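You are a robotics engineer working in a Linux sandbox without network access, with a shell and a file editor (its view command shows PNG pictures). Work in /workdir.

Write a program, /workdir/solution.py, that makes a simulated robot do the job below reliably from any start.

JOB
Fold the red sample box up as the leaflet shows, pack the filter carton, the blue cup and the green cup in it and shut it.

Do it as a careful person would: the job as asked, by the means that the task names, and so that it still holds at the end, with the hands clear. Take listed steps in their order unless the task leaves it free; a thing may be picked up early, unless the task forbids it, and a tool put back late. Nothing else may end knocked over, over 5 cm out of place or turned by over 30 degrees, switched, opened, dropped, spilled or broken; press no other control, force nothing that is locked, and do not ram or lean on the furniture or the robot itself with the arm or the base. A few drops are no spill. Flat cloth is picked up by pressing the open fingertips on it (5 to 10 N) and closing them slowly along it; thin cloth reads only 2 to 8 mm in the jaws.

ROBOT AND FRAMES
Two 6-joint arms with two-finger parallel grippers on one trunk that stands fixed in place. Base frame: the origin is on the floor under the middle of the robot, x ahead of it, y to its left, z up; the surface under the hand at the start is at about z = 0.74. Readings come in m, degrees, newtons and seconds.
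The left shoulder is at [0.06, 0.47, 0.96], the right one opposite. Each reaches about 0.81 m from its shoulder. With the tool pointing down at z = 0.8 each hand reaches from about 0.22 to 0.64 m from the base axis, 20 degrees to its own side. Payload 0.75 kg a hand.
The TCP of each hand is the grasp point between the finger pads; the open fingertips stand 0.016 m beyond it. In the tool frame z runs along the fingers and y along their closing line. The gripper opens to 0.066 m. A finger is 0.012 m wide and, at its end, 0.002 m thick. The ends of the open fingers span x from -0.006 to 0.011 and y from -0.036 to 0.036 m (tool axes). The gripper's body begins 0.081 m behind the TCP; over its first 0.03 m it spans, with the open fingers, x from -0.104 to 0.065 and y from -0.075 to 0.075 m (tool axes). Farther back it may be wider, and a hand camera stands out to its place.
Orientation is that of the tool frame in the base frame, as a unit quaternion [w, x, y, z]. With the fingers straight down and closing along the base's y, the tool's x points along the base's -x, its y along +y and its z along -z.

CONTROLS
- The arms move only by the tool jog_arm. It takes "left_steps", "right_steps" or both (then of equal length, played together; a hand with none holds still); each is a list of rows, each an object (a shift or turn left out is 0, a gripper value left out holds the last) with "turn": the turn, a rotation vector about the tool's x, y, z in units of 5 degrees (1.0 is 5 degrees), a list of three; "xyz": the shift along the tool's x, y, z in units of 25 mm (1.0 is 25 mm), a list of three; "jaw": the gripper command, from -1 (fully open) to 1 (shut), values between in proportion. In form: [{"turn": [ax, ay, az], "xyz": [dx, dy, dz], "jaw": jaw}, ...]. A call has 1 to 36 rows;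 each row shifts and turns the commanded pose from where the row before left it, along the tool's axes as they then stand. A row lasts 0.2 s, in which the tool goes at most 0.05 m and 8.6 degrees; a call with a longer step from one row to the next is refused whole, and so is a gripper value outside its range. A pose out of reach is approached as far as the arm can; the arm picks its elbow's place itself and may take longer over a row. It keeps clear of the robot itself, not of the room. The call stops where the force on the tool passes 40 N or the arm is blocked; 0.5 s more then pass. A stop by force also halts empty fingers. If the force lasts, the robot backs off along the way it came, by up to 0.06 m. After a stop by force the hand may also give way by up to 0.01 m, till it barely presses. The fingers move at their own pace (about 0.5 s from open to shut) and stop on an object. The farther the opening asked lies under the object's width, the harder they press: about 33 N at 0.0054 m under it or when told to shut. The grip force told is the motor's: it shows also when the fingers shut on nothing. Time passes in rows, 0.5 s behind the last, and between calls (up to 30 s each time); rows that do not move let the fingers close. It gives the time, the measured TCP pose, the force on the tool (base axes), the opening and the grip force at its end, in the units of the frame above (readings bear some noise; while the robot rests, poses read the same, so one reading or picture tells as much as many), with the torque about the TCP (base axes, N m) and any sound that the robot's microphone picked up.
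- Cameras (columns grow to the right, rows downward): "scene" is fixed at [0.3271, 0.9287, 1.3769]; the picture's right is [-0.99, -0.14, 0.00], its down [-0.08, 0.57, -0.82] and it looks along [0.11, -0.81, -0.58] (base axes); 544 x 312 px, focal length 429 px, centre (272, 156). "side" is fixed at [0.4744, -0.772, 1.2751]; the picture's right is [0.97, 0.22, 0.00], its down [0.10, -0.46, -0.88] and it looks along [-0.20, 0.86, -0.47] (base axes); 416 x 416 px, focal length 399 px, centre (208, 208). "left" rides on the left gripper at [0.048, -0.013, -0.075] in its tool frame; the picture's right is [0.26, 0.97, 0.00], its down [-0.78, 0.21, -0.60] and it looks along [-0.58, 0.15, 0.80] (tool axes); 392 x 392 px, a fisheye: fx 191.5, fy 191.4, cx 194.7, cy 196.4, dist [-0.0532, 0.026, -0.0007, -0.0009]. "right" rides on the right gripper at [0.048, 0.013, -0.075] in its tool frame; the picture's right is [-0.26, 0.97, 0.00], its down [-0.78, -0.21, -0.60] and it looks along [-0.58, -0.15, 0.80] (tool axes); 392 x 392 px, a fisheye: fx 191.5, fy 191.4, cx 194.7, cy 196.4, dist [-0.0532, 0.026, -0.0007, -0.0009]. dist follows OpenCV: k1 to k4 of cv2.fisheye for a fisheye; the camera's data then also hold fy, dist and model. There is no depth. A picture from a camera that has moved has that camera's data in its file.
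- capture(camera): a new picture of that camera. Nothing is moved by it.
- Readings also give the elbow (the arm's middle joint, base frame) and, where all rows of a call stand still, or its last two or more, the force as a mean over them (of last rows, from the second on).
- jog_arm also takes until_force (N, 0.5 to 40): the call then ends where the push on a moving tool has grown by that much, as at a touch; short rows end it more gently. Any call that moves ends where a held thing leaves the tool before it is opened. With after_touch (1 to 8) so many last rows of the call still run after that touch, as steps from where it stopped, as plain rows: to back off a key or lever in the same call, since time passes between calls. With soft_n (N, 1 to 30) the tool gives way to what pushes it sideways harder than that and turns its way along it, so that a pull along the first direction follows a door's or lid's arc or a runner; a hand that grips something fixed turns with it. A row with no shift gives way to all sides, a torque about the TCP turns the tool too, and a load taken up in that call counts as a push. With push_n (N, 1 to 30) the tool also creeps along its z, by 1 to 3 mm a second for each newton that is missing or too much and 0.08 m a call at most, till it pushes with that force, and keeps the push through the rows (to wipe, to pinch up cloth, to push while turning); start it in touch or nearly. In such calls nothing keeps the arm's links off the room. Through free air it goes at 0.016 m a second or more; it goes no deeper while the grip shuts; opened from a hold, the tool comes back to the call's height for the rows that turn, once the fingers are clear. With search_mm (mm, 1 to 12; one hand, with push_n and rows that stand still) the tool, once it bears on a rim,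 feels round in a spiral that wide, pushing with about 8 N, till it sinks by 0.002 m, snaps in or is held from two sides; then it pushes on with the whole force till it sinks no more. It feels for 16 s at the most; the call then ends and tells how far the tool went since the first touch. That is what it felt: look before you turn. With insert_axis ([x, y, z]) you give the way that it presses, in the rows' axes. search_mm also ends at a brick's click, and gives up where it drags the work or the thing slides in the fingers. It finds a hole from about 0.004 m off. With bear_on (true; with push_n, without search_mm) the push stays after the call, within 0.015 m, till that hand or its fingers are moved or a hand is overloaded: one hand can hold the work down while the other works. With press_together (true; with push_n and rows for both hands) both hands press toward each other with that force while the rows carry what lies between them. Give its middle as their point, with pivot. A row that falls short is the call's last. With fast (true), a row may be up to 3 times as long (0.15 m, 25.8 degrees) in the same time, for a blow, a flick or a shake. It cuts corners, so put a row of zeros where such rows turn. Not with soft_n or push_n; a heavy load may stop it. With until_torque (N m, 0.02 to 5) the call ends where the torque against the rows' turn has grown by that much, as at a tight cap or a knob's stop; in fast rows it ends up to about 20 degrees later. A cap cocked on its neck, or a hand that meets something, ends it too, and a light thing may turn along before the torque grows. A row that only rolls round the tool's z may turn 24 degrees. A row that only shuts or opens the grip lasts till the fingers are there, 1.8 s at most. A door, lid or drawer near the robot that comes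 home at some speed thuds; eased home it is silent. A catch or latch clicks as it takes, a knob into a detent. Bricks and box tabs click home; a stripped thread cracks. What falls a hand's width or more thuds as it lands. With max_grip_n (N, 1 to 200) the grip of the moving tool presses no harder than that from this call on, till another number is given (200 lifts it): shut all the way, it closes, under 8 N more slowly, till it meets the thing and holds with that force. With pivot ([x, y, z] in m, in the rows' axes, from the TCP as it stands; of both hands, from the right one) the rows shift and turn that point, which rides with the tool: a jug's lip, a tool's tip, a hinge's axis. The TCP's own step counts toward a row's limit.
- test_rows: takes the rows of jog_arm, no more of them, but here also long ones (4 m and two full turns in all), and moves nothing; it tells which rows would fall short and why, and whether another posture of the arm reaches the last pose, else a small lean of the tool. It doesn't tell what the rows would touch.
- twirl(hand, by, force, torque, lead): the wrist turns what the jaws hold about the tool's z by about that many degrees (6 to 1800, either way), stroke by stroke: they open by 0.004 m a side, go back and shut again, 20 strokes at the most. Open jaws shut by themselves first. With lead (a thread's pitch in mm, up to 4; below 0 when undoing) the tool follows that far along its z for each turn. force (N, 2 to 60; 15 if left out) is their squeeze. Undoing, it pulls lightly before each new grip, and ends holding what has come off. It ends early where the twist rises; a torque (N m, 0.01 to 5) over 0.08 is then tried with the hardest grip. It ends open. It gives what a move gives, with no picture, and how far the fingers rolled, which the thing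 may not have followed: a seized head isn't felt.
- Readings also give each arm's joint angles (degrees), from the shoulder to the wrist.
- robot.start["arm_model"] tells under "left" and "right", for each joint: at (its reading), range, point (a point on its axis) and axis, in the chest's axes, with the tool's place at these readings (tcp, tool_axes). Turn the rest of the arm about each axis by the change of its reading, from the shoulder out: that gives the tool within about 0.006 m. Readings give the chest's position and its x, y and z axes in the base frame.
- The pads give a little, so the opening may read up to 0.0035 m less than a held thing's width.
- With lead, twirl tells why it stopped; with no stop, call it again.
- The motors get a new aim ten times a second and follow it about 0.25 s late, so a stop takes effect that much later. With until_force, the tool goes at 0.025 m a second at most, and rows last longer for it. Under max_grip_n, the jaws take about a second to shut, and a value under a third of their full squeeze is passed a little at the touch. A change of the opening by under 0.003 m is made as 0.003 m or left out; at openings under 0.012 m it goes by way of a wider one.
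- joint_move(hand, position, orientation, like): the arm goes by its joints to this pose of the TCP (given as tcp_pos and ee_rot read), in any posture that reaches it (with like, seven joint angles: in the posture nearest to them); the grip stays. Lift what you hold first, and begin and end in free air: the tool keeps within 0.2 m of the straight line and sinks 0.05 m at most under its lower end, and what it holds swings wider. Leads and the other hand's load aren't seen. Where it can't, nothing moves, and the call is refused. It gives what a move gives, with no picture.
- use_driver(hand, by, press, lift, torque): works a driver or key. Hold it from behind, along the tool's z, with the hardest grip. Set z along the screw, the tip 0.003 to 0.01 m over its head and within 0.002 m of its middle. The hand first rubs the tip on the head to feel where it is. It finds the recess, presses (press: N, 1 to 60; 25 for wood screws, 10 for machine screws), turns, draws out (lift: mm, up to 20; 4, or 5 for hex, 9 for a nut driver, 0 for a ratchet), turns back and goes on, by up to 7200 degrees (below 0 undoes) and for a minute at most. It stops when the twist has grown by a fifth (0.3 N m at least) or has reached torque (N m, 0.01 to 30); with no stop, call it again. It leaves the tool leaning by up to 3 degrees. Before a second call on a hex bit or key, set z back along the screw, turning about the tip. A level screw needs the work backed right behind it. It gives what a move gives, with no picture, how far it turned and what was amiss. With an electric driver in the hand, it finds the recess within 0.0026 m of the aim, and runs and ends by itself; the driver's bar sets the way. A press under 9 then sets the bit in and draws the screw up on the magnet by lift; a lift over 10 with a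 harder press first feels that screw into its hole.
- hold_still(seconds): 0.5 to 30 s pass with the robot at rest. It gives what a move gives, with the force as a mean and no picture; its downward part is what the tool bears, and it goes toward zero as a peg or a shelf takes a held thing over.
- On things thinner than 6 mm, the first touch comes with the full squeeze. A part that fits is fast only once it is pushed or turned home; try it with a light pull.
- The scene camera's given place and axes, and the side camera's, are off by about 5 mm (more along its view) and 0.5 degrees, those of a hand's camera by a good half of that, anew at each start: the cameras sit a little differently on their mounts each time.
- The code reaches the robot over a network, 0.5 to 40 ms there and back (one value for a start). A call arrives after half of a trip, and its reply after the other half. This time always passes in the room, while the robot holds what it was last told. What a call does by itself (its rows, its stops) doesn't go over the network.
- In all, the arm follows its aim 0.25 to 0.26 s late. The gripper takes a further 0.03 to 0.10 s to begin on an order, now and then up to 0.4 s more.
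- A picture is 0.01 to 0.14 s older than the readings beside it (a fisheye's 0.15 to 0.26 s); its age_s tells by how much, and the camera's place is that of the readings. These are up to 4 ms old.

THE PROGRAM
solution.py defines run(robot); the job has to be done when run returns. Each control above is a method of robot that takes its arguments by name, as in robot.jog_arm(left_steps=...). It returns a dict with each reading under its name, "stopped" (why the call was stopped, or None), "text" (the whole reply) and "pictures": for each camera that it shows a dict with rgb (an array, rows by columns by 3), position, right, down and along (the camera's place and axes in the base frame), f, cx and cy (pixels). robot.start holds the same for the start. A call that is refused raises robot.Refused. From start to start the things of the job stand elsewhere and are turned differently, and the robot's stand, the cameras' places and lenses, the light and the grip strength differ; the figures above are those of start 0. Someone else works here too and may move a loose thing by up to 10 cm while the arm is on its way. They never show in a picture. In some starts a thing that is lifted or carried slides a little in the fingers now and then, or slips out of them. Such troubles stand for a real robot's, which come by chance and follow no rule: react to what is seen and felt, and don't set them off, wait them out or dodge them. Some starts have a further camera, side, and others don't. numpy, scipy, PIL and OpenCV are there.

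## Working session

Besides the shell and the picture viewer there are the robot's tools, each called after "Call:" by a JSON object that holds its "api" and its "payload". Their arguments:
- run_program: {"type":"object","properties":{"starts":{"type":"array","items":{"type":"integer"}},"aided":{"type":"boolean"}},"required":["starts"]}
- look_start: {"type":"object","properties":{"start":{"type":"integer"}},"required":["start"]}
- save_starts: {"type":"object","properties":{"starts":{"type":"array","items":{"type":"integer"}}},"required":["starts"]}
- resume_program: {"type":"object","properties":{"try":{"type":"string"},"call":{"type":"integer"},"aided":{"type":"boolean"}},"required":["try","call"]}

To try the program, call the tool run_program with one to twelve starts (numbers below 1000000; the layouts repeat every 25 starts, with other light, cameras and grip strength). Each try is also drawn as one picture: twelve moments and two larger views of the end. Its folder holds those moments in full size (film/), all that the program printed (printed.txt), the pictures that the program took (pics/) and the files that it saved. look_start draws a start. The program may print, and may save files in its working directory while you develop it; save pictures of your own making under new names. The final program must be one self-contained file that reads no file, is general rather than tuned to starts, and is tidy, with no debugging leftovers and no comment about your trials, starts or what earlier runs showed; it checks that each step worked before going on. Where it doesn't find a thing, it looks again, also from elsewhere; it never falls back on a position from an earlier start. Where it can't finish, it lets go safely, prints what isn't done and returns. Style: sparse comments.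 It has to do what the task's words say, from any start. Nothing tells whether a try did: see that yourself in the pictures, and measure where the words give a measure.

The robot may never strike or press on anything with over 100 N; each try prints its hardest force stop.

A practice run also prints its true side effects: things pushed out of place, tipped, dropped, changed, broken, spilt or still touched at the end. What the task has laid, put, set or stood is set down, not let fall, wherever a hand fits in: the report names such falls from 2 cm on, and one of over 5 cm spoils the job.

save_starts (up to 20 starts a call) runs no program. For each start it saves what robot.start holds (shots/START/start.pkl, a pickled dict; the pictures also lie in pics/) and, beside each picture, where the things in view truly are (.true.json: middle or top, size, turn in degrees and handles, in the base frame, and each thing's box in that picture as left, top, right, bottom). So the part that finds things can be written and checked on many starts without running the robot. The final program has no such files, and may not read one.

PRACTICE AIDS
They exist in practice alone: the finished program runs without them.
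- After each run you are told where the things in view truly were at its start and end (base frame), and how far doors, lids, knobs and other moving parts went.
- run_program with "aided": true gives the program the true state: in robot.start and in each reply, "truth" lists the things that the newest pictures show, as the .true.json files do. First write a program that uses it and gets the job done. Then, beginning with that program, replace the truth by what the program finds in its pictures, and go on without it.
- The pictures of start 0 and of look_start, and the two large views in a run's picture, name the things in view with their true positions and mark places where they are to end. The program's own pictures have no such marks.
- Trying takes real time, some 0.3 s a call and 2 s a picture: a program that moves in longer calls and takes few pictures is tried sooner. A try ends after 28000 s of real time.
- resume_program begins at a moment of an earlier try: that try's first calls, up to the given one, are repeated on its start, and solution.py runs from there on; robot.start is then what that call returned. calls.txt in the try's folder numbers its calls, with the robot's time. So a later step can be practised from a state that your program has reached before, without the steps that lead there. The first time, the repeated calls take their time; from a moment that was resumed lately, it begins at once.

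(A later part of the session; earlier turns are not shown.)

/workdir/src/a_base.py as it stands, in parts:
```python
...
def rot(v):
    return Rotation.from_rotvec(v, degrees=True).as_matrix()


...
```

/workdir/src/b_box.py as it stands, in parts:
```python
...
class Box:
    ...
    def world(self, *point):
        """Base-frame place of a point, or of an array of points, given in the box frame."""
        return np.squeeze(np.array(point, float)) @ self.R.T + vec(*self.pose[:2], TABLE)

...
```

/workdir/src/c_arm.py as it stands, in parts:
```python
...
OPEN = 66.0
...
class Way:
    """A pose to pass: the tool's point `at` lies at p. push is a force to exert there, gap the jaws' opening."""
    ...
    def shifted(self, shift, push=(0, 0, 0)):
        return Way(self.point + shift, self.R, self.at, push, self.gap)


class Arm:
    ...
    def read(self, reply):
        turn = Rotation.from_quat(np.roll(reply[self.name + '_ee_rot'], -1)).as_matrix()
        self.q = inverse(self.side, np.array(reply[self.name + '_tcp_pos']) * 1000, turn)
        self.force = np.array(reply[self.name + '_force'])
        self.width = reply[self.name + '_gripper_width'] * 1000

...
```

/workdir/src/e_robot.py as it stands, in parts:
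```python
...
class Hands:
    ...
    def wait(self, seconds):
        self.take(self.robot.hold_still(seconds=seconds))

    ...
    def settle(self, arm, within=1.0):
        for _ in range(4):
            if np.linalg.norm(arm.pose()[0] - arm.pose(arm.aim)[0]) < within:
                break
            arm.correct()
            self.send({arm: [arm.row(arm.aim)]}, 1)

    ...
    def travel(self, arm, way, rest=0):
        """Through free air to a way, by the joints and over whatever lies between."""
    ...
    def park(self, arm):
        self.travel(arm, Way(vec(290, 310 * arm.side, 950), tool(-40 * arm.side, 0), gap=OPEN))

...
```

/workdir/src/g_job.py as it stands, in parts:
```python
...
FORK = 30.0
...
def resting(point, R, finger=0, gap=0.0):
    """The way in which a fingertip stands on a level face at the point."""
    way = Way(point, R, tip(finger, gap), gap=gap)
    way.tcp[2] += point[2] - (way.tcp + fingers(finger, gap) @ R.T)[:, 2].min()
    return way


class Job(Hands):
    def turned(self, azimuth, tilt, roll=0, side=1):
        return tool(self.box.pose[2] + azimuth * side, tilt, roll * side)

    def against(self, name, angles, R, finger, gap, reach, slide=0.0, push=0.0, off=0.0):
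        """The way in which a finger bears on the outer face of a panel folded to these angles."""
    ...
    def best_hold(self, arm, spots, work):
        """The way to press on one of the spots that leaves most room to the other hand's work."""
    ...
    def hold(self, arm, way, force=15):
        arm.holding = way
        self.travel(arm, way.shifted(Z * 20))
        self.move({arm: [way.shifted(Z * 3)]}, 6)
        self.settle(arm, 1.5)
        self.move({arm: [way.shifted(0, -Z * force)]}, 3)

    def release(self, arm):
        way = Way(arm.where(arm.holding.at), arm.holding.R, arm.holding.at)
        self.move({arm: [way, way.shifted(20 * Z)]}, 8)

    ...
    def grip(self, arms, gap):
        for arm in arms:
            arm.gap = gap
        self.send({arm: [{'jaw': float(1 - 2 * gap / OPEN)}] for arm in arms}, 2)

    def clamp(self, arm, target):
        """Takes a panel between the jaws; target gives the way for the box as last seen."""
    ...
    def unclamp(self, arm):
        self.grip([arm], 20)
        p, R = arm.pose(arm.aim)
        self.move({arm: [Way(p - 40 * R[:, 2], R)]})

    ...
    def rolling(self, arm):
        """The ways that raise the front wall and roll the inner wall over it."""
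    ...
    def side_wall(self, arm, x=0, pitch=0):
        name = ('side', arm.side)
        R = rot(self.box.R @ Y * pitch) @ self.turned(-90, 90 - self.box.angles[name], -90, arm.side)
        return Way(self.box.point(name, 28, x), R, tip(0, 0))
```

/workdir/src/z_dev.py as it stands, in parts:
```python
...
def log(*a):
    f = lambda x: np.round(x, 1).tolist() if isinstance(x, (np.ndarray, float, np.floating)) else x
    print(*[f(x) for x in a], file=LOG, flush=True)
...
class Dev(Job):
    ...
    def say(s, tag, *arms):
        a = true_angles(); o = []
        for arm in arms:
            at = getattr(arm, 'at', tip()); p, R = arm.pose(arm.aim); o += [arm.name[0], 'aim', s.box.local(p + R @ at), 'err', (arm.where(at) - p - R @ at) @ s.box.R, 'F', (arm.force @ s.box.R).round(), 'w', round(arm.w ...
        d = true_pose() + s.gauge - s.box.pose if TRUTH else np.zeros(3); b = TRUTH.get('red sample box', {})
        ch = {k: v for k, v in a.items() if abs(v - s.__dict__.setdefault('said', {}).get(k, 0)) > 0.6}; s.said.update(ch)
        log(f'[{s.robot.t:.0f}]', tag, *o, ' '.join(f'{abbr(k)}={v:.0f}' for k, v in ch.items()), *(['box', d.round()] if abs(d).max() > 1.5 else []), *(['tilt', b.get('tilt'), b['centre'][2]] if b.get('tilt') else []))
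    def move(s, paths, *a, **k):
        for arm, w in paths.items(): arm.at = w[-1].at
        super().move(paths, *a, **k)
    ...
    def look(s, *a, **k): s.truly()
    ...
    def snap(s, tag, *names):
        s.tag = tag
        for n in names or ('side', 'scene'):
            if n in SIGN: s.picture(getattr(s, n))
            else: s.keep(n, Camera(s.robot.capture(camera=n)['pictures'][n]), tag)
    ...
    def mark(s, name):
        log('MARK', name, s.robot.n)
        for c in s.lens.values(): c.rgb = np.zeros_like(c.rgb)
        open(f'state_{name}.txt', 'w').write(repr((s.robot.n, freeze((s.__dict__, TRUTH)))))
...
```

```bash
cd /workdir; cat src/g_job.py src/z_dev.py
```

```text
# ---------------------------------------------------------------- folding

FORK = 30.0


def fingers(finger, gap):
    return np.vstack([finger_points(f, gap, 2) for f in ((finger,) if finger else (1, -1))])


def resting(point, R, finger=0, gap=0.0):
    """The way in which a fingertip stands on a level face at the point."""
    way = Way(point, R, tip(finger, gap), gap=gap)
    way.tcp[2] += point[2] - (way.tcp + fingers(finger, gap) @ R.T)[:, 2].min()
    return way


class Job(Hands):
    def turned(self, azimuth, tilt, roll=0, side=1):
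        return tool(self.box.pose[2] + azimuth * side, tilt, roll * side)

    def against(self, name, angles, R, finger, gap, reach, slide=0.0, push=0.0, off=0.0):
        """The way in which a finger bears on the outer face of a panel folded to these angles."""
        turn, shift = self.box.frames(angles)[name]
        way = Way(self.box.point(name, reach, slide, -CARD / 2, angles), R, tip(finger, gap), turn[:, 2] * push, gap)
        flat, outline = (way.tcp + fingers(finger, gap) @ R.T - shift) @ turn, PANELS[name][3]
        over = ((flat[:, :2] > outline.min(0)) & (flat[:, :2] < outline.max(0))).all(1)
        way.tcp -= turn[:, 2] * (flat[over, 2].max(initial=0) + off)
        return way

    def best_hold(self, arm, spots, work):
        """The way to press on one of the spots that leaves most room to the other hand's work."""
        best, choice = -np.inf, None
        work = [(way.tcp, way.R, way.gap) for way in work]
        for (x, y), azimuth, tilt, roll in itertools.product(spots, (-35, -60, -85, -110), (15, 25, 35), (0, 90, -90)):
            way = resting(self.box.world(x, y, CARD), self.turned(azimuth, tilt, roll, arm.side))
            if self.reachable(arm, [way]):
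                points = way.tcp + hull(0.0) @ way.R.T
                room = min(self.box.distance(points, skip=['base']).min() + 10, self.room_distance(points).min(), 30)
                for other in work:
                    if room - tilt / 10 > best:
                        room = min(room, apart((way.tcp, way.R, 0.0), other))
                if room - tilt / 10 > best:
                    best, choice = room - tilt / 10, way
                    info = x, y, azimuth, tilt, roll, room
        log('hold', *info)
        return choice

    def hold(self, arm, way, force=15):
        arm.holding = way
        self.travel(arm, way.shifted(Z * 20))
        self.move({arm: [way.shifted(Z * 3)]}, 6)
        self.settle(arm, 1.5)
        self.move({arm: [way.shifted(0, -Z * force)]}, 3)

    def release(self, arm):
        way = Way(arm.where(arm.holding.at), arm.holding.R, arm.holding.at)
        self.move({arm: [way, way.shifted(20 * Z)]}, 8)

    def scoop(self, arm, crease, edge, inward, R, finger, top, force, lift):
        """Raises a flat panel by friction: a fingertip pushes hard on its edge and follows it up."""
        box, other = self.box, self.other(arm)
        self.travel(arm, resting(box.world(*edge, 20) - 6 * box.R @ inward, R, finger, FORK))
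        self.look(arm)
        inward, force = box.R @ inward, box.R @ force
        start = resting(box.world(*edge, 0), R, finger, FORK)
        self.move({arm: [start.shifted(4 * Z - 5 * inward)]}, 6)
        self.settle(arm, 1.5)
        self.move({arm: [start.shifted(-5 * inward, -5 * Z)]}, 3)
        table = arm.where(start.at)[2] - start.point[2]
        self.say('table', arm)
        self.move({arm: [start.shifted(table * Z, -3 * Z), start.shifted(table * Z, force - 3 * Z)],
                   other: [other.holding.shifted(0, -18 * Z - force * k) for k in (0, 0.5)]}, 3, 1)
        self.say('push', arm, other)
        slip = (arm.where(start.at) - start.point) * (1, 1, 0) + table * Z
        hinge, axis = box.point(crease, 0), box.R @ np.cross(PANELS[crease][2], Z)
        ways = [start.shifted(slip, force)]
        for angle in np.arange(4, top + 1, 4):
            turn = rot(axis * angle)
            ways.append(Way(hinge + slip + turn @ (start.point - hinge), R, start.at,
                            turn @ (force + Z * lift * min(1, angle / 10))))
        for i in range(0, len(ways), 3):
            self.move({arm: ways[i:i + 3]}, 3)
            self.say('lifted', arm)
        self.move({arm: [ways[-1].shifted(0)], other: [other.holding.shifted(0, -15 * Z)]}, 5)
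        self.move({arm: [start.shifted(Z * (ways[-1].point[2] - TABLE) - 6 * inward),
                         start.shifted((table + 5) * Z - 6 * inward)]}, 7)
        self.say('off', arm)

    def pinching(self, name, angles, reach, slide, end, flip, gap):
        """The way in which the jaws straddle a panel, pointing along its crease from one end."""
        turn, way = self.box.frames(angles)[name][0], PANELS[name][2]
        x, z = turn @ way * flip, turn @ abs(np.cross(way, Z)) * -end
        return Way(self.box.point(name, reach, slide * end, 0, angles), np.c_[x, np.cross(z, x), z], tip(0, 0), gap=gap)

    def grip(self, arms, gap):
        for arm in arms:
            arm.gap = gap
        self.send({arm: [{'jaw': float(1 - 2 * gap / OPEN)}] for arm in arms}, 2)

    def clamp(self, arm, target):
        """Takes a panel between the jaws; target gives the way for the box as last seen."""
        way = target()
        way.gap = FORK
        self.travel(arm, way.shifted(-40 * way.R[:, 2]))
        self.look(arm)
        way = target()
        self.move({arm: [way.shifted(-32 * way.R[:, 2]), way]}, 8)
        self.settle(arm)
        self.grip([arm], 0)

    def unclamp(self, arm):
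        self.grip([arm], 20)
        p, R = arm.pose(arm.aim)
        self.move({arm: [Way(p - 40 * R[:, 2], R)]})

    def twist(self, arm, name, reach, slide, end, flip):
        def at(angle):
            return self.pinching(name, {name: angle}, reach, slide, end, flip, None)
        self.clamp(arm, lambda: at(self.box.angles[name]))
        self.say('shut', arm)
        self.move({arm: [at(a) for a in range(10, 146, 15)]})
        self.say('over', arm, self.other(arm))
        self.wait(10)
        self.move({arm: [at(a) for a in range(130, 80, -15)]})
        self.unclamp(arm)
        self.say('out', arm)

    def fold_ear(self, arm, kind):
        other, far = self.other(arm), 1 if kind == 'front ear' else -1

        def wall():
            name = ('side', other.side)
            R = rot(self.box.R @ Y * 10 * far) @ self.turned(-90, 90 - self.box.angles[name], -90, other.side)
            return Way(self.box.point(name, 28, 38 * far), R, tip(0, 0))
        self.clamp(other, wall)
        self.twist(arm, (kind, arm.side), 38, 3, arm.side, -1)
        self.unclamp(other)

    def rolling(self, arm):
        """The ways that raise the front wall and roll the inner wall over it."""
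        ways, s = [], arm.side

        def add(front, over, tilt, finger, gap, reach, slide, push):
            angles = {'front': front, 'top': over / 2, 'inner': over / 2}
            ways.append(self.against('inner', angles, self.turned(0, tilt, -90, s), finger * s, float(gap), reach,
                                     slide * s, push))
        for front, reach, slide in ((12, 42, 74), (25, 40, 72), (40, 38, 64), (55, 36, 56), (70, 36, 48), (80, 36, 44), (90, 36, 44)):
            add(front, 0, 20, 1, FORK, reach, slide, 2.5)
        for over in (15, 30, 50, 70, 92):
            add(90, over, 20, 1, FORK, 36, 44, 6)
        add(90, 92, 20, 1, 14, 36, 44, 6)
        add(90, 92, 12, 1, 0, 36, 44, 6)
        add(90, 84, 0, -1, 0, 37, 44, 6)
        add(90, 84, 0, -1, 28, 37, 44, 6)
        add(90, 84, 0, -1, 56, 37, 44, 6)
        for over, gap in ((100, 54), (115, 46), (130, 37), (145, 29), (160, 21), (172, 14), (180, 9)):
            add(90, over, 0, -1, gap, 37, 44, 4 * (over < 130))
        return ways

    def shift_item(self, arm, name, pose, azimuth, tilt):
        item = self.items.pop(name)
        R = tool(azimuth, tilt)
        start = Way(vec(*item.pose[:2], TABLE + 7), R, tip(0, 0), gap=OPEN)
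        self.travel(arm, start.shifted(-45 * R[:, 2]))
        self.move({arm: [start]}, 8)
        self.settle(arm)
        self.grip([arm], 0)
        self.say('got', arm)
        end = Way(vec(*pose[:2], TABLE + 7), rz(pose[2]) @ R, tip(0, 0))
        start.gap = None
        self.move({arm: [start.shifted(10 * Z), end.shifted(10 * Z)]}, 15)
        self.move({arm: [end]}, 4)
        self.grip([arm], OPEN)
        self.move({arm: [end.shifted(-45 * end.R[:, 2])]})

    def shift_box(self, arm, wall, pose):
        """Slides the box to the pose by a wall."""
        self.clamp(arm, wall)
        start, ways = self.box.pose.copy(), []
        for t in np.linspace(0, 1, 6)[1:]:
            self.box.pose = start + (pose - start) * t
            ways.append(wall())
        self.move({arm: ways}, 8)
        self.settle(arm)
        self.say('moved', arm)
        self.unclamp(arm)

    def side_wall(self, arm, x=0, pitch=0):
        name = ('side', arm.side)
        R = rot(self.box.R @ Y * pitch) @ self.turned(-90, 90 - self.box.angles[name], -90, arm.side)
        return Way(self.box.point(name, 28, x), R, tip(0, 0))


# ================================================================ development harness
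import pickle, base64, zlib, time, io, traceback
LOG = open('log.txt', 'w'); REC = []; TRUTH = {}
def log(*a):
    f = lambda x: np.round(x, 1).tolist() if isinstance(x, (np.ndarray, float, np.floating)) else x
    print(*[f(x) for x in a], file=LOG, flush=True)
SHORT = {'front wall': 'front', 'wall top': 'top', 'inner wall': 'inner', 'back wall': 'back', 'lid': 'lid', 'lid flap': 'flap'}
for _n, _s in SIGN.items():
    SHORT.update({_n + ' side': ('side', _s), _n + ' front ear': ('front ear', _s), _n + ' back ear': ('back ear', _s), _n + ' lid wing': ('wing', _s)})
def abbr(k): return k if isinstance(k, str) else ''.join(w[0] for w in k[0].split()) + 'LR'[k[1] < 0]
class Proxy:
    def __init__(s, r, n=0): s.r, s.n, s.start, s.Refused = r, n, r.start, r.Refused; s.note(r.start)
    def note(s, rep):
        s.t = rep.get('time_s', getattr(s, 't', 0))
        for t in rep.get('truth') or []: TRUTH[t['name']] = dict(t, n=s.n)
    def __getattr__(s, k):
        def f(**a):
            s.n += 1; rep = getattr(s.r, k)(**a); s.note(rep); s.last = rep
            if rep.get('stopped'): log('STOP', rep['stopped'][:150])
            if 'short' in rep.get('text', '') or 'sound' in rep.get('text', '').lower(): log('TEXT', [l[:200] for l in rep['text'].split('\n') if 'short' in l or 'sound' in l.lower()])
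            return rep
        return f
def true_angles(): return {SHORT[n[15:]]: t['now'] for n, t in TRUTH.items() if n[15:] in SHORT and 'now' in t}
def true_pose():
    b = TRUTH['red sample box']; return vec(b['centre'][0] * 1000, b['centre'][1] * 1000, wrap(b['yaw'] + 90))
def freeze(o):
    class P(pickle.Pickler):
        def persistent_id(s, x):
            if isinstance(x, Proxy): return 'robot'
            if isinstance(x, type) and globals().get(x.__name__) is x and x.__module__ == Proxy.__module__: return 'class ' + x.__name__
    f = io.BytesIO(); P(f).dump(o); return base64.b64encode(zlib.compress(f.getvalue())).decode()
def thaw(txt, robot):
    class U(pickle.Unpickler):
        def persistent_load(s, k): return robot if k == 'robot' else globals()[k[6:]]
    return U(io.BytesIO(zlib.decompress(base64.b64decode(txt)))).load()
class Dev(Job):
    gauge = np.zeros(3); tag = ''
    def say(s, tag, *arms):
        a = true_angles(); o = []
        for arm in arms:
            at = getattr(arm, 'at', tip()); p, R = arm.pose(arm.aim); o += [arm.name[0], 'aim', s.box.local(p + R @ at), 'err', (arm.where(at) - p - R @ at) @ s.box.R, 'F', (arm.force @ s.box.R).round(), 'w', round(arm.width, 1)]
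        d = true_pose() + s.gauge - s.box.pose if TRUTH else np.zeros(3); b = TRUTH.get('red sample box', {})
        ch = {k: v for k, v in a.items() if abs(v - s.__dict__.setdefault('said', {}).get(k, 0)) > 0.6}; s.said.update(ch)
        log(f'[{s.robot.t:.0f}]', tag, *o, ' '.join(f'{abbr(k)}={v:.0f}' for k, v in ch.items()), *(['box', d.round()] if abs(d).max() > 1.5 else []), *(['tilt', b.get('tilt'), b['centre'][2]] if b.get('tilt') else []))
    def move(s, paths, *a, **k):
        for arm, w in paths.items(): arm.at = w[-1].at
        super().move(paths, *a, **k)
    def truly(s):
        s.box.pose = true_pose() + s.gauge; s.box.angles.update(true_angles())
        for n, size in SIZES.items():
            if n in TRUTH: s.items[n] = Item(n, size, vec(*TRUTH[n]['centre'][:2], 0) * 1000 + s.gauge + TRUTH[n]['yaw'] * Z); s.items[n].z = TRUTH[n]['foot_top_z'][0] * 1000
    def look(s, *a, **k): s.truly()
    def keep(s, name, camera, tag):
        REC.append(dict(cam=name, tag=tag, camera=dict(camera.__dict__), truth=dict(TRUTH), angles=true_angles(), pose=true_pose() + s.gauge if TRUTH else None, belief=(s.box.pose.copy(), dict(s.box.angles)), bodies=[a.body(a.q) for a in s.arms], gaps=[a.width for a in s.arms]))
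    def picture(s, arm):
        c = super().picture(arm); s.keep(arm.name, c, s.tag); return c
    def snap(s, tag, *names):
        s.tag = tag
        for n in names or ('side', 'scene'):
            if n in SIGN: s.picture(getattr(s, n))
            else: s.keep(n, Camera(s.robot.capture(camera=n)['pictures'][n]), tag)
    def survey(s):
        super().survey()
        if TRUTH: s.gauge = s.box.pose - true_pose(); log('gauge', s.gauge, [a.offsets.round(1).tolist() for a in s.arms])
    def mark(s, name):
        log('MARK', name, s.robot.n)
        for c in s.lens.values(): c.rgb = np.zeros_like(c.rgb)
        open(f'state_{name}.txt', 'w').write(repr((s.robot.n, freeze((s.__dict__, TRUTH)))))
def run(robot):
    t0 = time.time(); job = None
    if STATE:
        robot = Proxy(robot, STATE[0]); job = Test.__new__(Test); d, T = thaw(STATE[1], robot); job.__dict__.update(d); T.update(TRUTH); TRUTH.update(T)
    else: job = Test(Proxy(robot))
    try: job.test(STAGE)
    except Exception: log(*[l.strip()[:160] for l in traceback.format_exc().split('\n') if 'File' in l and 'line' in l or 'Error' in l or 'Failed' in l or 'Refused' in l][1:]); job.snap('error')
    finally:
        pickle.dump(REC, open('rec.pkl', 'wb')); log('END', job.robot.n, job.robot.t, 'real', round(time.time() - t0))
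```

```bash
cd /workdir; for f in x3.py x4.py x5.py x6.py off.py L; do echo "#### $f"; cat $f; done
```

```text
#### x3.py
class Test(Dev):
    def side(s, arm):
        sd, box = arm.side, s.box; name = ('side', sd); other = s.other(arm)
        s.hold(other, 0, -30*sd, s.turned(65, 25, 0, sd)); s.say('hold', other)
        R = s.turned(-90, 20, -90, sd)
        s.scoop(arm, name, (0, 142*sd), -Y*sd, R, sd, 45, 5)
        for a, r in ((20, 44), (35, 42), (60, 40), (75, 40), (90, 40), (105, 40), (120, 40), (130, 40), (140, 40)):
            s.move({arm:[s.against(name, {name: a}, R, sd, FORK, r, push=5)]}, 5); s.say(a, arm)
        s.snap('over'); s.wait(10); s.say('held', arm, other)
        s.move({arm:[s.against(name, {name: b}, R, sd, FORK, 40, off=o) for b,o in ((120,0),(100,0),(80,8))]}, 8); s.say('back', arm)
        s.move({arm:[s.against(name, {name: 80}, R, sd, FORK, 70, off=10)]}); s.release(other); s.truly()
    def test(s, stage):
        s.side(s.left); s.park(s.right); s.side(s.right); s.say('done'); s.snap('done'); s.mark('sides')
#### x4.py
class Test(Dev):
    def test(s, stage):
        s.park(s.left)
        for arm, kind in ((s.right, 'front ear'), (s.left, 'back ear'), (s.right, 'back ear'), (s.left, 'front ear')):
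            s.fold_ear(arm, kind); s.truly()
        for arm in s.arms: s.park(arm)
        s.snap('done', 'side', 'left'); s.mark('ears')
#### x5.py
class Test(Dev):
    def test(s, stage):
        arm, other = s.left, s.right; sd = arm.side; s.look()
        s.hold(other, s.best_hold(other, [(x, -y*sd) for x in (10, 25) for y in (25, 40)], s.rolling(arm)[6::2])); s.say('hold', other)
        s.scoop(arm, 'front', (-167, 74*sd), X, s.turned(0, 20, -90, sd), sd, 32, vec(12, -4.5*sd, 0), 3.2)
        for i, w in enumerate(s.rolling(arm)):
            s.move({arm: [w]}, 5); s.say(i, arm)
            if i in (11, 16, 20): s.snap(i, 'side')
        s.grip([arm], 0); s.say('squeeze', arm); log(s.sounds); s.snap('end', 'side', 'left')
        s.unclamp(arm); s.release(other); s.say('done'); s.park(arm); s.park(other); s.snap('done'); s.mark('front')
#### x6.py
class Test(Dev):
    def test(s, stage):
        s.look()
        s.shift_item(s.right, 'blue cup', (330, -450, -20), 30, 10); s.look()
        s.shift_item(s.right, 'green cup', (420, -450, -20), 30, 10); s.look(); s.park(s.right)
        s.shift_box(s.left, lambda: s.side_wall(s.left, 20), vec(400, -50, -32)); s.look(); s.say('there'); log(s.box.pose, [i.pose for i in s.items.values()])
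        s.park(s.left); s.snap('there'); s.mark('turned')
#### off.py
"""offline: load a marked state without a robot"""
import glob,sys,os
os.chdir('/tmp')
for f in sorted(glob.glob('/workdir/src/[a-z]_*.py')): exec(compile(open(f).read(),f,'exec'))
def state(run,mark):
    d=sorted(glob.glob(f'/workdir/runs/{run}*'))[-1]; st=eval(open(f'{d}/state_{mark}.txt').read())
    job=Dev.__new__(Dev); dd,T=thaw(st[1],None); job.__dict__.update(dd); TRUTH.update(T); return job
np.set_printoptions(precision=1,suppress=True,linewidth=200)
#### L
#!/bin/bash
d=$(ls -d /workdir/runs/${2}* | tail -1); grep -E "${1:-.}" $d/log.txt | cut -c1-${W:-220}
```

View /workdir/start0/pics/000_scene.png

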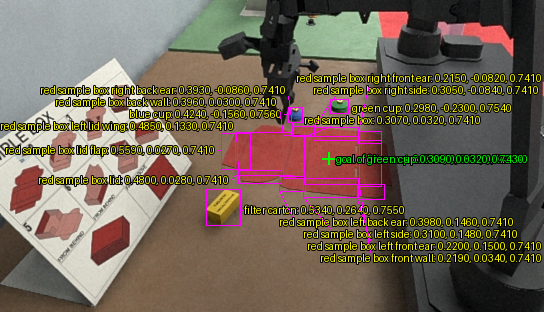

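```bash
cd /workdir
python3 - <<'E'
import re
s=open('src/g_job.py').read()
a=s.index("    def rolling(self, arm):"); b=s.index("    def shift_item")
s=s[:a]+'''    def rolling(self, arm):
        """The ways that raise the front wall and roll the inner wall over it."""
        ways, s = [], arm.side

        def add(front, over, azimuth, tilt, finger, gap, reach, slide, push):
            angles = {'front': front, 'top': over / 2, 'inner': over / 2}
            ways.append(self.against('inner', angles, self.turned(azimuth, tilt, -90, s), finger * s, float(gap), reach,
                                     slide * s, push))
        for front, azimuth, tilt, reach, slide in ((12, -90, 50, 26, 75), (25, -80, 45, 28, 72), (40, -60, 38, 30, 66),
                                                   (55, -40, 30, 33, 58), (70, -20, 24, 36, 50), (80, 0, 20, 36, 44),
                                                   (90, 0, 20, 36, 44)):
            add(front, 0, azimuth, tilt, 1, OPEN, reach, slide, 2.5)
        for over in (15, 30, 50, 70, 92):
            add(90, over, 0, 20, 1, FORK, 36, 44, 6)
        add(90, 92, 0, 20, 1, 14, 36, 44, 6)
        add(90, 92, 0, 12, 1, 0, 36, 44, 6)
        add(90, 84, 0, 0, -1, 0, 37, 44, 6)
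        add(90, 84, 0, 0, -1, 28, 37, 44, 6)
        add(90, 84, 0, 0, -1, 56, 37, 44, 6)
        for over, gap in ((100, 54), (115, 46), (130, 37), (145, 29), (160, 21), (172, 14), (180, 9)):
            add(90, over, 0, 0, -1, gap, 37, 44, 4 * (over < 130))
        return ways

    def get_under(self, arm, spot, pivot, pitch):
        """The other hand tips the box about a line across it, so that a finger gets under a flat panel."""
        other = self.other(arm)
        self.clamp(other, lambda: self.side_wall(other))
        level, hinge, turn = self.side_wall(other), self.box.world(pivot, 0, 0), rot(self.box.R @ Y * pitch)
        way = resting(self.box.world(*spot, 3), self.turned(-90, 50, -90, arm.side), arm.side, OPEN)
        outside = way.shifted(self.box.R @ Y * 30 * arm.side + 3 * Z)
        self.travel(arm, outside.shifted(20 * Z))
        self.move({arm: [outside], other: [Way(hinge + turn @ (level.point - hinge), turn @ level.R, level.at)]}, 5)
        self.settle(arm, 1.5)
        self.snap('tipped', 'side')
        self.say('tipped', arm, other)
        self.move({arm: [way]}, 5)
        self.move({other: [level]}, 5)
        self.say('lowered', arm, other)
        self.unclamp(other)

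'''+s[b:]
open('src/g_job.py','w').write(s)
E
cat > x5.py <<'E'
class Test(Dev):
    def test(s, stage):
        arm, other = s.left, s.right; sd = arm.side; s.look()
        s.get_under(arm, (-145, 74*sd), 272, 4.5); s.say('under', arm)
        s.hold(other, s.best_hold(other, [(x, -y*sd) for x in (10, 25) for y in (25, 40)], s.rolling(arm)[::2])); s.say('hold', other); s.snap('held', 'side')
        for i, w in enumerate(s.rolling(arm)):
            s.move({arm: [w]}, 5); s.say(i, arm)
            if i in (3, 6, 11, 16, 20): s.snap(i, 'side')
        s.grip([arm], 0); s.say('squeeze', arm); log(s.sounds); s.snap('end', 'side', 'left')
        s.unclamp(arm); s.release(other); s.say('done'); s.park(arm); s.park(other); s.snap('done'); s.mark('front')
E
./mk x5.py 026 turned; cat show.py | head -40
```

```text
runs/026_start2 MARK turned 204
import argparse,glob
from tl import *
for f in sorted(glob.glob('/workdir/src/[abc]_*.py')): exec(open(f).read())
def cam(r): c=Camera.__new__(Camera); c.__dict__.update(r['camera']); return c
if __name__=='__main__':
    ap=argparse.ArgumentParser(); ap.add_argument('cams'); ap.add_argument('-c',type=int,default=4); ap.add_argument('-s',type=int,default=392); ap.add_argument('-p',type=float,nargs=4,default=[0,0,40,170]); ap.add_argument('-r'); ap.add_argument('-k',default=':'); ap.add_argument('-t'); ap.add_argument('-m',action='store_true')
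    a=ap.parse_args(); d=sorted(glob.glob(f'/workdir/runs/{a.r}*'))[-1] if a.r else None
    R=[r for r in rec(d) if r['cam'] in a.cams.split(',') and (not a.t or any(t in str(r['tag']) for t in a.t.split(',')))]
    idx=list(range(len(R))); idx=eval(f'idx[{a.k}]') if ':' in a.k else eval(f'[{a.k}]'); ims=[]
    for i in idx:
        r=R[i]; c=cam(r); box=Box(*(r['belief'][0] if r['pose'] is None else r['pose'])); box.angles.update(r['angles'] or r['belief'][1]); f=a.s/392; o=np.zeros(2); h=a.s
        if c.dist is None:
            P=box.world(*a.p[:3]); w=c.f[0]*a.p[3]/np.linalg.norm(P-c.p); f=a.s/(2*w); h=int(a.s*.8); o=vec(a.s/2,h*.55)-f*c.project(P)
        im=cv2.warpAffine(c.rgb,np.array([[f,0,o[0]],[0,f,o[1]]]),(a.s,h),flags=cv2.INTER_CUBIC); im=(255*(im/255.)**0.7).astype(np.uint8)
        if a.m:
            for k,(Rk,t) in box.frames().items():
                if k: 
                    for u in c.project(along(np.c_[PANELS[k][3],np.full(len(PANELS[k][3]),1.5)],4,True)[0]@Rk.T+t)*f+o: cv2.circle(im,(int(u[0]+.5),int(u[1]+.5)),0,(0,255,255),-1)
        ims.append(im)
    sheet(ims,a.c,'/workdir/v/a.png',size=(a.s,max(i.shape[0] for i in ims)),labels=[f"{i} {R[i]['tag']}" for i in idx])
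```

Call:
{"api": "resume_program", "payload": {"try": "026_start2", "call": 204, "aided": true}}

```text
start 2: the program ran to its end; ended at 485 s after 57 calls; force stops 0; side effects: sample box is still touched; sample box inner is still touched; picture: runs/028_start2/film.png
truly, at the start (base frame, m): red sample box middle [0.388, -0.023, 0.741], turned -85.0 degrees; filter carton middle [0.5, 0.246, 0.755], turned 0.0 degrees; red sample box inside top [0.39, -0.023, 0.743], turned -85.0 degrees; blue cup middle [0.348, -0.228, 0.756], turned -110.0 degrees; green cup middle [0.498, -0.216, 0.754], turned 70.0 degrees; red sample box right side middle [0.399, -0.139, 0.741], turned to 0.0 degrees (shut 90.0, open 0.0); red sample box left side middle [0.378, 0.093, 0.741], turned to 0.0 degrees (shut 90.0, open 0.0); red sample box right back ear middle [0.486, -0.131, 0.741], turned to 0.0 degrees (shut 90.0, open 0.0); red sample box left front ear middle [0.289, 0.085, 0.741], turned to -0.0 degrees (shut 90.0, open 0.0); red sample box right front ear middle [0.309, -0.146, 0.741], turned to -0.0 degrees (shut 90.0, open 0.0); red sample box front wall middle [0.3, -0.031, 0.741], turned to -0.0 degrees (shut 90.0, open 0.0); red sample box left back ear middle [0.466, 0.1, 0.741], turned to 0.0 degrees (shut 90.0, open 0.0); red sample box wall top middle [0.272, -0.033, 0.741], turned to -0.0 degrees (shut 90.0, open 0.0); red sample box right lid wing middle [0.572, -0.112, 0.741], turned to 0.0 degrees (shut 90.0, open 0.0); red sample box inner wall middle [0.245, -0.035, 0.741], turned to -0.0 degrees (shut 90.0, open 0.0); red sample box back wall middle [0.477, -0.015, 0.741], turned to -0.0 degrees (shut 90.0, open 0.0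)
truly, at the end (base frame, m): red sample box middle [0.403, -0.052, 0.741], turned -119.0 degrees; filter carton middle [0.5, 0.246, 0.755], turned 0.0 degrees; red sample box inside top [0.404, -0.053, 0.743], turned -119.0 degrees; blue cup middle [0.328, -0.451, 0.756], turned -134.0 degrees; red sample box left front ear middle [0.381, 0.035, 0.769], turned to 87.6 degrees (shut 90.0, open 0.0); red sample box right back ear middle [0.425, -0.141, 0.768], turned to 85.2 degrees (shut 90.0, open 0.0); red sample box right side middle [0.357, -0.134, 0.766], turned to 84.7 degrees (shut 90.0, open 0.0); red sample box wall top middle [0.34, -0.016, 0.791], turned to 64.6 degrees (shut 90.0, open 0.0); red sample box inner wall middle [0.363, -0.03, 0.794], turned to 38.5 degrees (shut 90.0, open 0.0); red sample box front wall middle [0.342, -0.018, 0.766], turned to 76.6 degrees (shut 90.0, open 0.0); red sample box back wall middle [0.48, -0.096, 0.742], turned to 0.1 degrees (shut 90.0, open 0.0); red sample box left side middle [0.449, 0.03, 0.766], turned to 84.7 degrees (shut 90.0, open 0.0); red sample box left back ear middle [0.491, -0.025, 0.768], turned to 84.8 degrees (shut 90.0, open 0.0); red sample box lid middle [0.553, -0.136, 0.742], turned to -0.2 degrees (shut 90.0, open 0.0); red sample box right lid wing middle [0.504, -0.229, 0.742], turned to 0.6 degrees (shut 90.0, open 0.0); red sample box left lid wing middle [0.607, -0.046, 0.742], turned to 0.4 degrees (shut 90.0, open 0.0)
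truly, parts that move: red sample box right side turns from 90 (shut) to 0 (open) degrees: 0 at the start, 0 to 91 on the way, 84.7 at the end; red sample box left side turns from 90 (shut) to 0 (open) degrees: 0 at the start, 0 to 91 on the way, 84.7 at the end; red sample box right back ear turns from 90 (shut) to 0 (open) degrees: 0 at the start, 0 to 85.3 on the way, 85.2 at the end; red sample box left front ear turns from 90 (shut) to 0 (open) degrees: -0 at the start, -0 to 108.4 on the way, 87.6 at the end; red sample box right front ear turns from 90 (shut) to 0 (open) degrees: -0 at the start, -0 to 84.5 on the way, 84.5 at the end; red sample box front wall turns from 90 (shut) to 0 (open) degrees: -0 at the start, -0 to 93.5 on the way, 76.6 at the end; red sample box left back ear turns from 90 (shut) to 0 (open) degrees: 0 at the start, 0 to 84.9 on the way, 84.8 at the end; red sample box wall top turns from 90 (shut) to 0 (open) degrees: -0 at the start, -0 to 97.5 on the way, 64.6 at the end
```

```bash
cd /workdir; ./L; python3 show.py side -p -60 0 40 150 -c 4 -s 380
```

```text
[437] tipped l aim [-145.0, 104.0, 6.8] err [0.4, -0.2, -0.3] F [10.0, -0.0, -9.0] w 65.9 r aim [3.1, -98.7, 49.7] err [-1.3, 1.1, 0.1] F [-2.0, 2.0, -8.0] w 1.8 sR=71 back=1 lid=1 tilt 5 0.8
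[441] lowered l aim [-145.0, 74.0, 3.8] err [1.6, -2.1, -0.1] F [-8.0, 1.0, 4.0] w 65.9 r aim [-0.0, -98.7, 28.5] err [0.8, 0.4, -1.0] F [1.0, 1.0, 10.0] w 1.8 sR=79 front=1 tilt 4 0.7
[444] under l aim [-145.0, 74.0, 3.8] err [2.0, -2.2, -0.1] F [-7.0, 1.0, 4.0] w 65.9  box [2.0, -1.0, 0.0] tilt 3 0.7
hold 25 -40 -85 15 -90 10.4
[452] hold r aim [25.0, -40.0, 3.5] err [-0.7, -1.1, 0.3] F [2.0, 4.0, 20.0] w 0.0 back=0 top=1 lid=0 front=8 box [3.0, -2.0, 2.0]
[452] 0 l aim [-146.5, 75.0, 4.4] err [2.1, -0.8, 0.6] F [13.0, -2.0, -10.0] w 65.9  box [3.0, -2.0, 2.0]
[454] 1 l aim [-146.8, 72.0, 21.1] err [3.5, 4.1, -0.1] F [12.0, 0.0, -11.0] w 65.9 inner=3 top=4 front=17 box [3.0, -2.0, 2.0]
[455] 2 l aim [-141.7, 66.0, 41.6] err [6.3, 7.6, 0.4] F [13.0, 0.0, -12.0] w 65.9 front=33 box [3.0, -2.0, 3.0]
[457] 3 l aim [-123.3, 58.0, 67.7] err [5.6, 10.8, 1.6] F [-3.0, 4.0, -9.0] w 65.9 inner=4 top=5 front=54 box [2.0, -2.0, 3.0]
[460] 4 l aim [-98.9, 50.0, 85.9] err [2.7, 3.2, 1.4] F [-13.0, 7.0, 1.0] w 65.9 front=68 box [2.0, -2.0, 3.0]
[461] 5 l aim [-82.4, 44.0, 90.9] err [2.9, 4.2, 2.6] F [-14.0, 8.0, 2.0] w 65.9 sR=78 feL=87 top=5 front=78 box [2.0, -2.0, 3.0]
[462] 6 l aim [-66.5, 44.0, 92.7] err [1.9, 3.6, 2.3] F [-16.0, 7.0, -0.0] w 65.9 feL=89 front=87 box [2.0, -2.0, 3.0]
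[463] 7 l aim [-56.2, 44.0, 92.0] err [4.8, 4.4, 5.7] F [15.0, -7.0, -1.0] w 30.2 feL=95 inner=7 top=8 front=91 box [2.0, -2.0, 3.0]
[464] 8 l aim [-46.4, 44.0, 88.7] err [2.6, 5.2, 6.4] F [-21.0, 9.0, 9.0] w 31.0 feL=101 inner=9 top=11 front=92 box [3.0, -3.0, 2.0]
[466] 9 l aim [-35.2, 44.0, 80.7] err [3.6, 6.6, 14.1] F [-27.0, 11.0, 20.0] w 31.0 feL=108 sL=79 front=94 box [10.0, -7.0, 0.0]
[467] 10 l aim [-27.3, 44.0, 69.3] err [6.0, 6.2, 4.2] F [-9.0, 5.0, 8.0] w 29.5 feL=89 inner=22 top=47 front=83 box [11.0, -9.0, -1.0]
[468] 11 l aim [-23.7, 44.0, 55.5] err [7.2, 6.5, 5.6] F [-8.0, 5.0, 10.0] w 29.2 sR=82 feL=93 inner=25 top=64 sL=83 front=82 box [11.0, -9.0, -1.0]
[469] 12 l aim [-23.7, 44.0, 55.5] err [5.9, 6.5, 4.4] F [15.0, -5.0, 2.0] w 13.7 sR=84 feL=89 inner=23 top=69 sL=84 front=80 box [11.0, -9.0, -1.0]
[470] 13 l aim [-23.7, 44.0, 55.4] err [6.2, 6.1, 1.5] F [-10.0, 6.0, 6.0] w 0.0 sR=85 feL=88 inner=25 top=71 sL=85 box [11.0, -9.0, -1.0]
[471] 14 l aim [-23.5, 44.0, 60.6] err [3.3, 6.0, -0.9] F [-15.0, 6.0, 4.0] w 0.0 feL=88 inner=24 top=72 front=76 box [11.0, -9.0, -1.0]
[472] 15 l aim [-23.5, 44.0, 60.6] err [3.4, 6.1, 0.2] F [22.0, -8.0, 1.0] w 28.4 sR=84 inner=22 sL=84 box [11.0, -9.0, -1.0]
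[473] 16 l aim [-23.5, 44.0, 60.6] err [3.4, 6.2, 0.9] F [19.0, -7.0, 0.0] w 56.5 inner=20 front=77 box [11.0, -8.0, -1.0]
[474] 17 l aim [-22.8, 44.0, 49.8] err [4.1, 5.9, 2.5] F [-13.0, 7.0, 7.0] w 53.6 sR=88 feL=88 inner=24 top=81 sL=88 box [11.0, -8.0, -1.0]
[475] 18 l aim [-24.7, 44.0, 40.0] err [5.8, 6.1, 7.9] F [-15.0, 8.0, 13.0] w 45.4 sR=90 feL=92 inner=28 top=84 sL=90 box [11.0, -8.0, -1.0]
[476] 19 l aim [-28.9, 44.0, 31.1] err [9.0, 5.6, 13.9] F [-4.0, 3.0, 13.0] w 38.2 sR=91 feL=94 top=85 sL=91 front=82 box [11.0, -8.0, -1.0]
[477] 20 l aim [-35.3, 44.0, 23.5] err [9.0, 4.9, 9.8] F [-4.0, 3.0, 10.0] w 29.5 sR=90 feL=90 inner=41 top=97 sL=90 front=88 box [11.0, -8.0, -1.0]
[478] 21 l aim [-43.2, 44.0, 17.8] err [11.5, 4.9, 13.1] F [23.0, -8.0, 0.0] w 21.2 inner=52 box [10.0, -7.0, 0.0]
[479] 22 l aim [-50.5, 44.0, 14.8] err [13.2, 4.7, 15.9] F [13.0, -3.0, 3.0] w 16.2 inner=64 top=95 box [10.0, -7.0, 0.0]
[480] 23 l aim [-55.6, 44.0, 13.7] err [14.6, 4.4, 16.8] F [20.0, -5.0, 2.0] w 15.8  box [9.0, -7.0, 0.0]
[481] squeeze l aim [-55.6, 44.0, 13.7] err [14.4, 4.4, 16.7] F [14.0, -3.0, 2.0] w 15.8 inner=65 box [9.0, -7.0, 0.0]
STOP stopped in row 4 (left hand): the held thing left the tool; the commanded pose is now the measured one
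File "solution.py", line 1018, in test File "solution.py", line 832, in unclamp File "solution.py", line 977, in move File "solution.py", line 606, in move File "solution.py", line 589, in send
END 261 484.7 real 41
```

View /workdir/v/a.png

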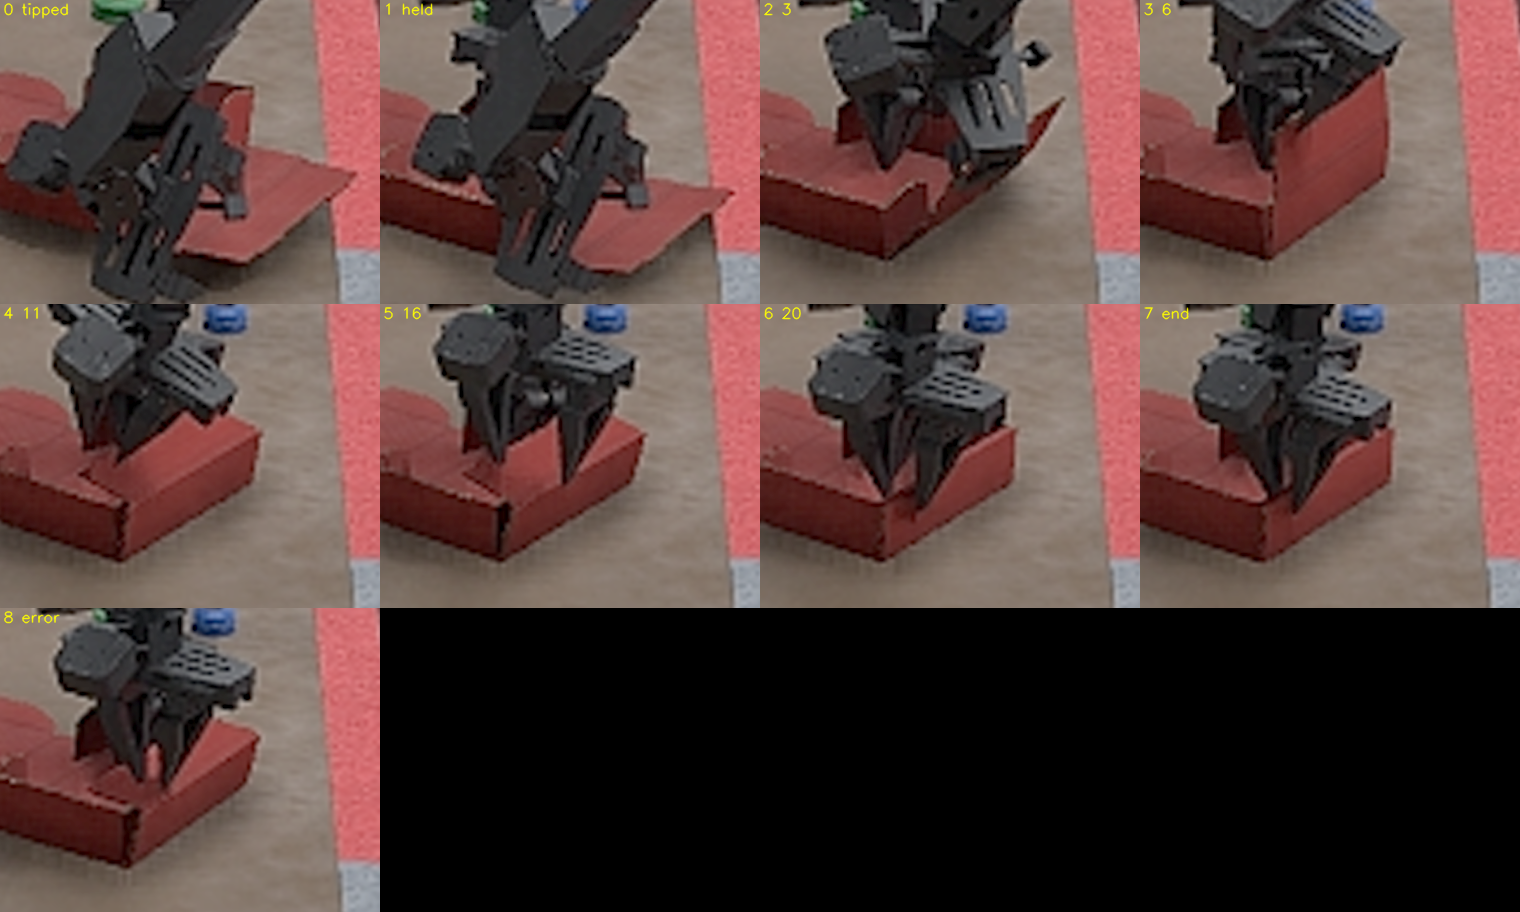

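```bash
cd /workdir; python3 - <<'E'
s=open('src/g_job.py').read()
a=s.index("    def rolling(self, arm):"); b=s.index("    def get_under")
s=s[:a]+'''    def raising(self, arm):
        return [self.against('inner', {'front': front, 'top': 3, 'inner': 3}, self.turned(azimuth, tilt, -90, arm.side),
                             arm.side, OPEN, reach, slide * arm.side, 3)
                for front, azimuth, tilt, reach, slide in (
                    (12, -90, 50, 26, 75), (25, -80, 45, 28, 72), (40, -60, 38, 30, 66), (55, -40, 30, 33, 58),
                    (70, -20, 24, 36, 50), (80, 0, 20, 37, 44), (90, 0, 20, 37, 44))]

    def rolling(self, arm):
        """The ways that roll the inner wall over: one finger begins, the other ends it against the first."""
        return [self.against('inner', {'front': front, 'top': top, 'inner': inner}, self.turned(0, tilt, -90, arm.side),
                             finger * arm.side, float(gap), 38, 44 * arm.side, push)
                for front, top, inner, tilt, finger, gap, push in (
                    (93, 10, 9, 20, 1, 30, 9), (92, 22, 16, 20, 1, 30, 9), (90, 38, 21, 20, 1, 30, 9),
                    (88, 55, 23, 20, 1, 30, 9), (86, 72, 25, 20, 1, 14, 9), (86, 72, 25, 10, 1, 0, 8),
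                    (86, 68, 22, 0, -1, 0, 7), (86, 68, 22, 0, -1, 32, 7), (86, 68, 22, 0, -1, 64, 7),
                    (86, 84, 26, 0, -1, 56, 8), (88, 92, 34, 0, -1, 44, 7), (89, 93, 47, 0, -1, 35, 5),
                    (90, 93, 60, 0, -1, 27, 3), (90, 92, 72, 0, -1, 19, 0))]

'''+s[b:]
s=s.replace("""        self.snap('tipped', 'side')
""","")
open('src/g_job.py','w').write(s)
E
cat > x5.py <<'E'
class Test(Dev):
    def test(s, stage):
        arm, other = s.left, s.right; sd = arm.side; s.look()
        s.get_under(arm, (-145, 74*sd), 272, 4.5); s.say('under', arm)
        s.hold(other, s.best_hold(other, [(x, -y*sd) for x in (10, 25) for y in (25, 40)], s.raising(arm)[::2] + s.rolling(arm)[::2]), 20); s.say('hold', other); s.look()
        s.move({arm: s.raising(arm)}, 5); s.say('up', arm, other); s.mark('raised')
        for i, w in enumerate(s.rolling(arm)):
            s.move({arm: [w], other: [other.holding.shifted(0, -20*Z - 0.7*w.push*(i<6)*(1,1,0))]}, 5); s.say(i, arm, other)
            if i in (4, 8, 11, 13): s.snap(i, 'side')
        s.mark('rolled')
        s.grip([arm], 0); s.say('squeeze', arm); s.wait(2); s.say('squeeze', arm); log(s.sounds); s.snap('end', 'side', 'left')
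        s.grip([arm], OPEN); s.say('open'); s.snap('open', 'side', 'left')
E
./mk x5.py 026 turned
```

```text
runs/026_start2 MARK turned 204
```

Call:
{"api": "resume_program", "payload": {"try": "026_start2", "call": 204, "aided": true}}

```text
start 2: the program ran to its end; ended at 481 s after 45 calls; force stops 0; side effects: sample box is still touched; sample box inner is still touched; picture: runs/029_start2/film.png
truly, at the start (base frame, m): red sample box middle [0.388, -0.023, 0.741], turned -85.0 degrees; filter carton middle [0.5, 0.246, 0.755], turned 0.0 degrees; red sample box inside top [0.39, -0.023, 0.743], turned -85.0 degrees; blue cup middle [0.348, -0.228, 0.756], turned -110.0 degrees; green cup middle [0.498, -0.216, 0.754], turned 70.0 degrees; red sample box right side middle [0.399, -0.139, 0.741], turned to 0.0 degrees (shut 90.0, open 0.0); red sample box left side middle [0.378, 0.093, 0.741], turned to 0.0 degrees (shut 90.0, open 0.0); red sample box right back ear middle [0.486, -0.131, 0.741], turned to 0.0 degrees (shut 90.0, open 0.0); red sample box left front ear middle [0.289, 0.085, 0.741], turned to -0.0 degrees (shut 90.0, open 0.0); red sample box right front ear middle [0.309, -0.146, 0.741], turned to -0.0 degrees (shut 90.0, open 0.0); red sample box front wall middle [0.3, -0.031, 0.741], turned to -0.0 degrees (shut 90.0, open 0.0); red sample box left back ear middle [0.466, 0.1, 0.741], turned to 0.0 degrees (shut 90.0, open 0.0); red sample box wall top middle [0.272, -0.033, 0.741], turned to -0.0 degrees (shut 90.0, open 0.0); red sample box right lid wing middle [0.572, -0.112, 0.741], turned to 0.0 degrees (shut 90.0, open 0.0); red sample box inner wall middle [0.245, -0.035, 0.741], turned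 to -0.0 degrees (shut 90.0, open 0.0); red sample box back wall middle [0.477, -0.015, 0.741], turned to -0.0 degrees (shut 90.0, open 0.0)
truly, at the end (base frame, m): red sample box middle [0.396, -0.049, 0.741], turned -120.0 degrees; filter carton middle [0.5, 0.246, 0.755], turned 0.0 degrees; red sample box inside top [0.397, -0.05, 0.743], turned -120.0 degrees; blue cup middle [0.328, -0.451, 0.756], turned -134.0 degrees; red sample box left front ear middle [0.376, 0.043, 0.773], turned to 86.5 degrees (shut 90.0, open 0.0); red sample box right back ear middle [0.415, -0.143, 0.773], turned to 85.2 degrees (shut 90.0, open 0.0); red sample box right side middle [0.347, -0.135, 0.765], turned to 73.6 degrees (shut 90.0, open 0.0); red sample box left side middle [0.444, 0.036, 0.765], turned to 74.4 degrees (shut 90.0, open 0.0); red sample box back wall middle [0.473, -0.093, 0.741], turned to 0.1 degrees (shut 90.0, open 0.0); red sample box inner wall middle [0.312, -0.002, 0.766], turned to 34.8 degrees (shut 90.0, open 0.0); red sample box front wall middle [0.319, -0.005, 0.741], turned to -0.2 degrees (shut 90.0, open 0.0); red sample box right front ear middle [0.306, -0.079, 0.773], turned to 85.9 degrees (shut 90.0, open 0.0); red sample box wall top middle [0.298, 0.007, 0.745], turned to 97.7 degrees (shut 90.0, open 0.0); red sample box left back ear middle [0.486, -0.018, 0.772], turned to 84.9 degrees (shut 90.0, open 0.0); red sample box lid middle [0.546, -0.134, 0.742], turned to -0.1 degrees (shut 90.0, open 0.0); red sample box right lid wing middle [0.496, -0.227, 0.742], turned to 0.6 degrees (shut 90.0, open 0.0)
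truly, parts that move: red sample box right side turns from 90 (shut) to 0 (open) degrees: 0 at the start, 0 to 85.5 on the way, 73.6 at the end; red sample box left side turns from 90 (shut) to 0 (open) degrees: 0 at the start, 0 to 85.3 on the way, 74.4 at the end; red sample box right back ear turns from 90 (shut) to 0 (open) degrees: 0 at the start, 0 to 85.3 on the way, 85.2 at the end; red sample box left front ear turns from 90 (shut) to 0 (open) degrees: -0 at the start, -0 to 116.5 on the way, 86.5 at the end; red sample box right front ear turns from 90 (shut) to 0 (open) degrees: -0 at the start, -0 to 112 on the way, 85.9 at the end; red sample box front wall turns from 90 (shut) to 0 (open) degrees: -0 at the start, -0.2 to 92 on the way, -0.2 at the end; red sample box left back ear turns from 90 (shut) to 0 (open) degrees: 0 at the start, 0 to 84.9 on the way, 84.9 at the end; red sample box wall top turns from 90 (shut) to 0 (open) degrees: -0 at the start, -0 to 129.6 on the way, 97.7 at the end
```

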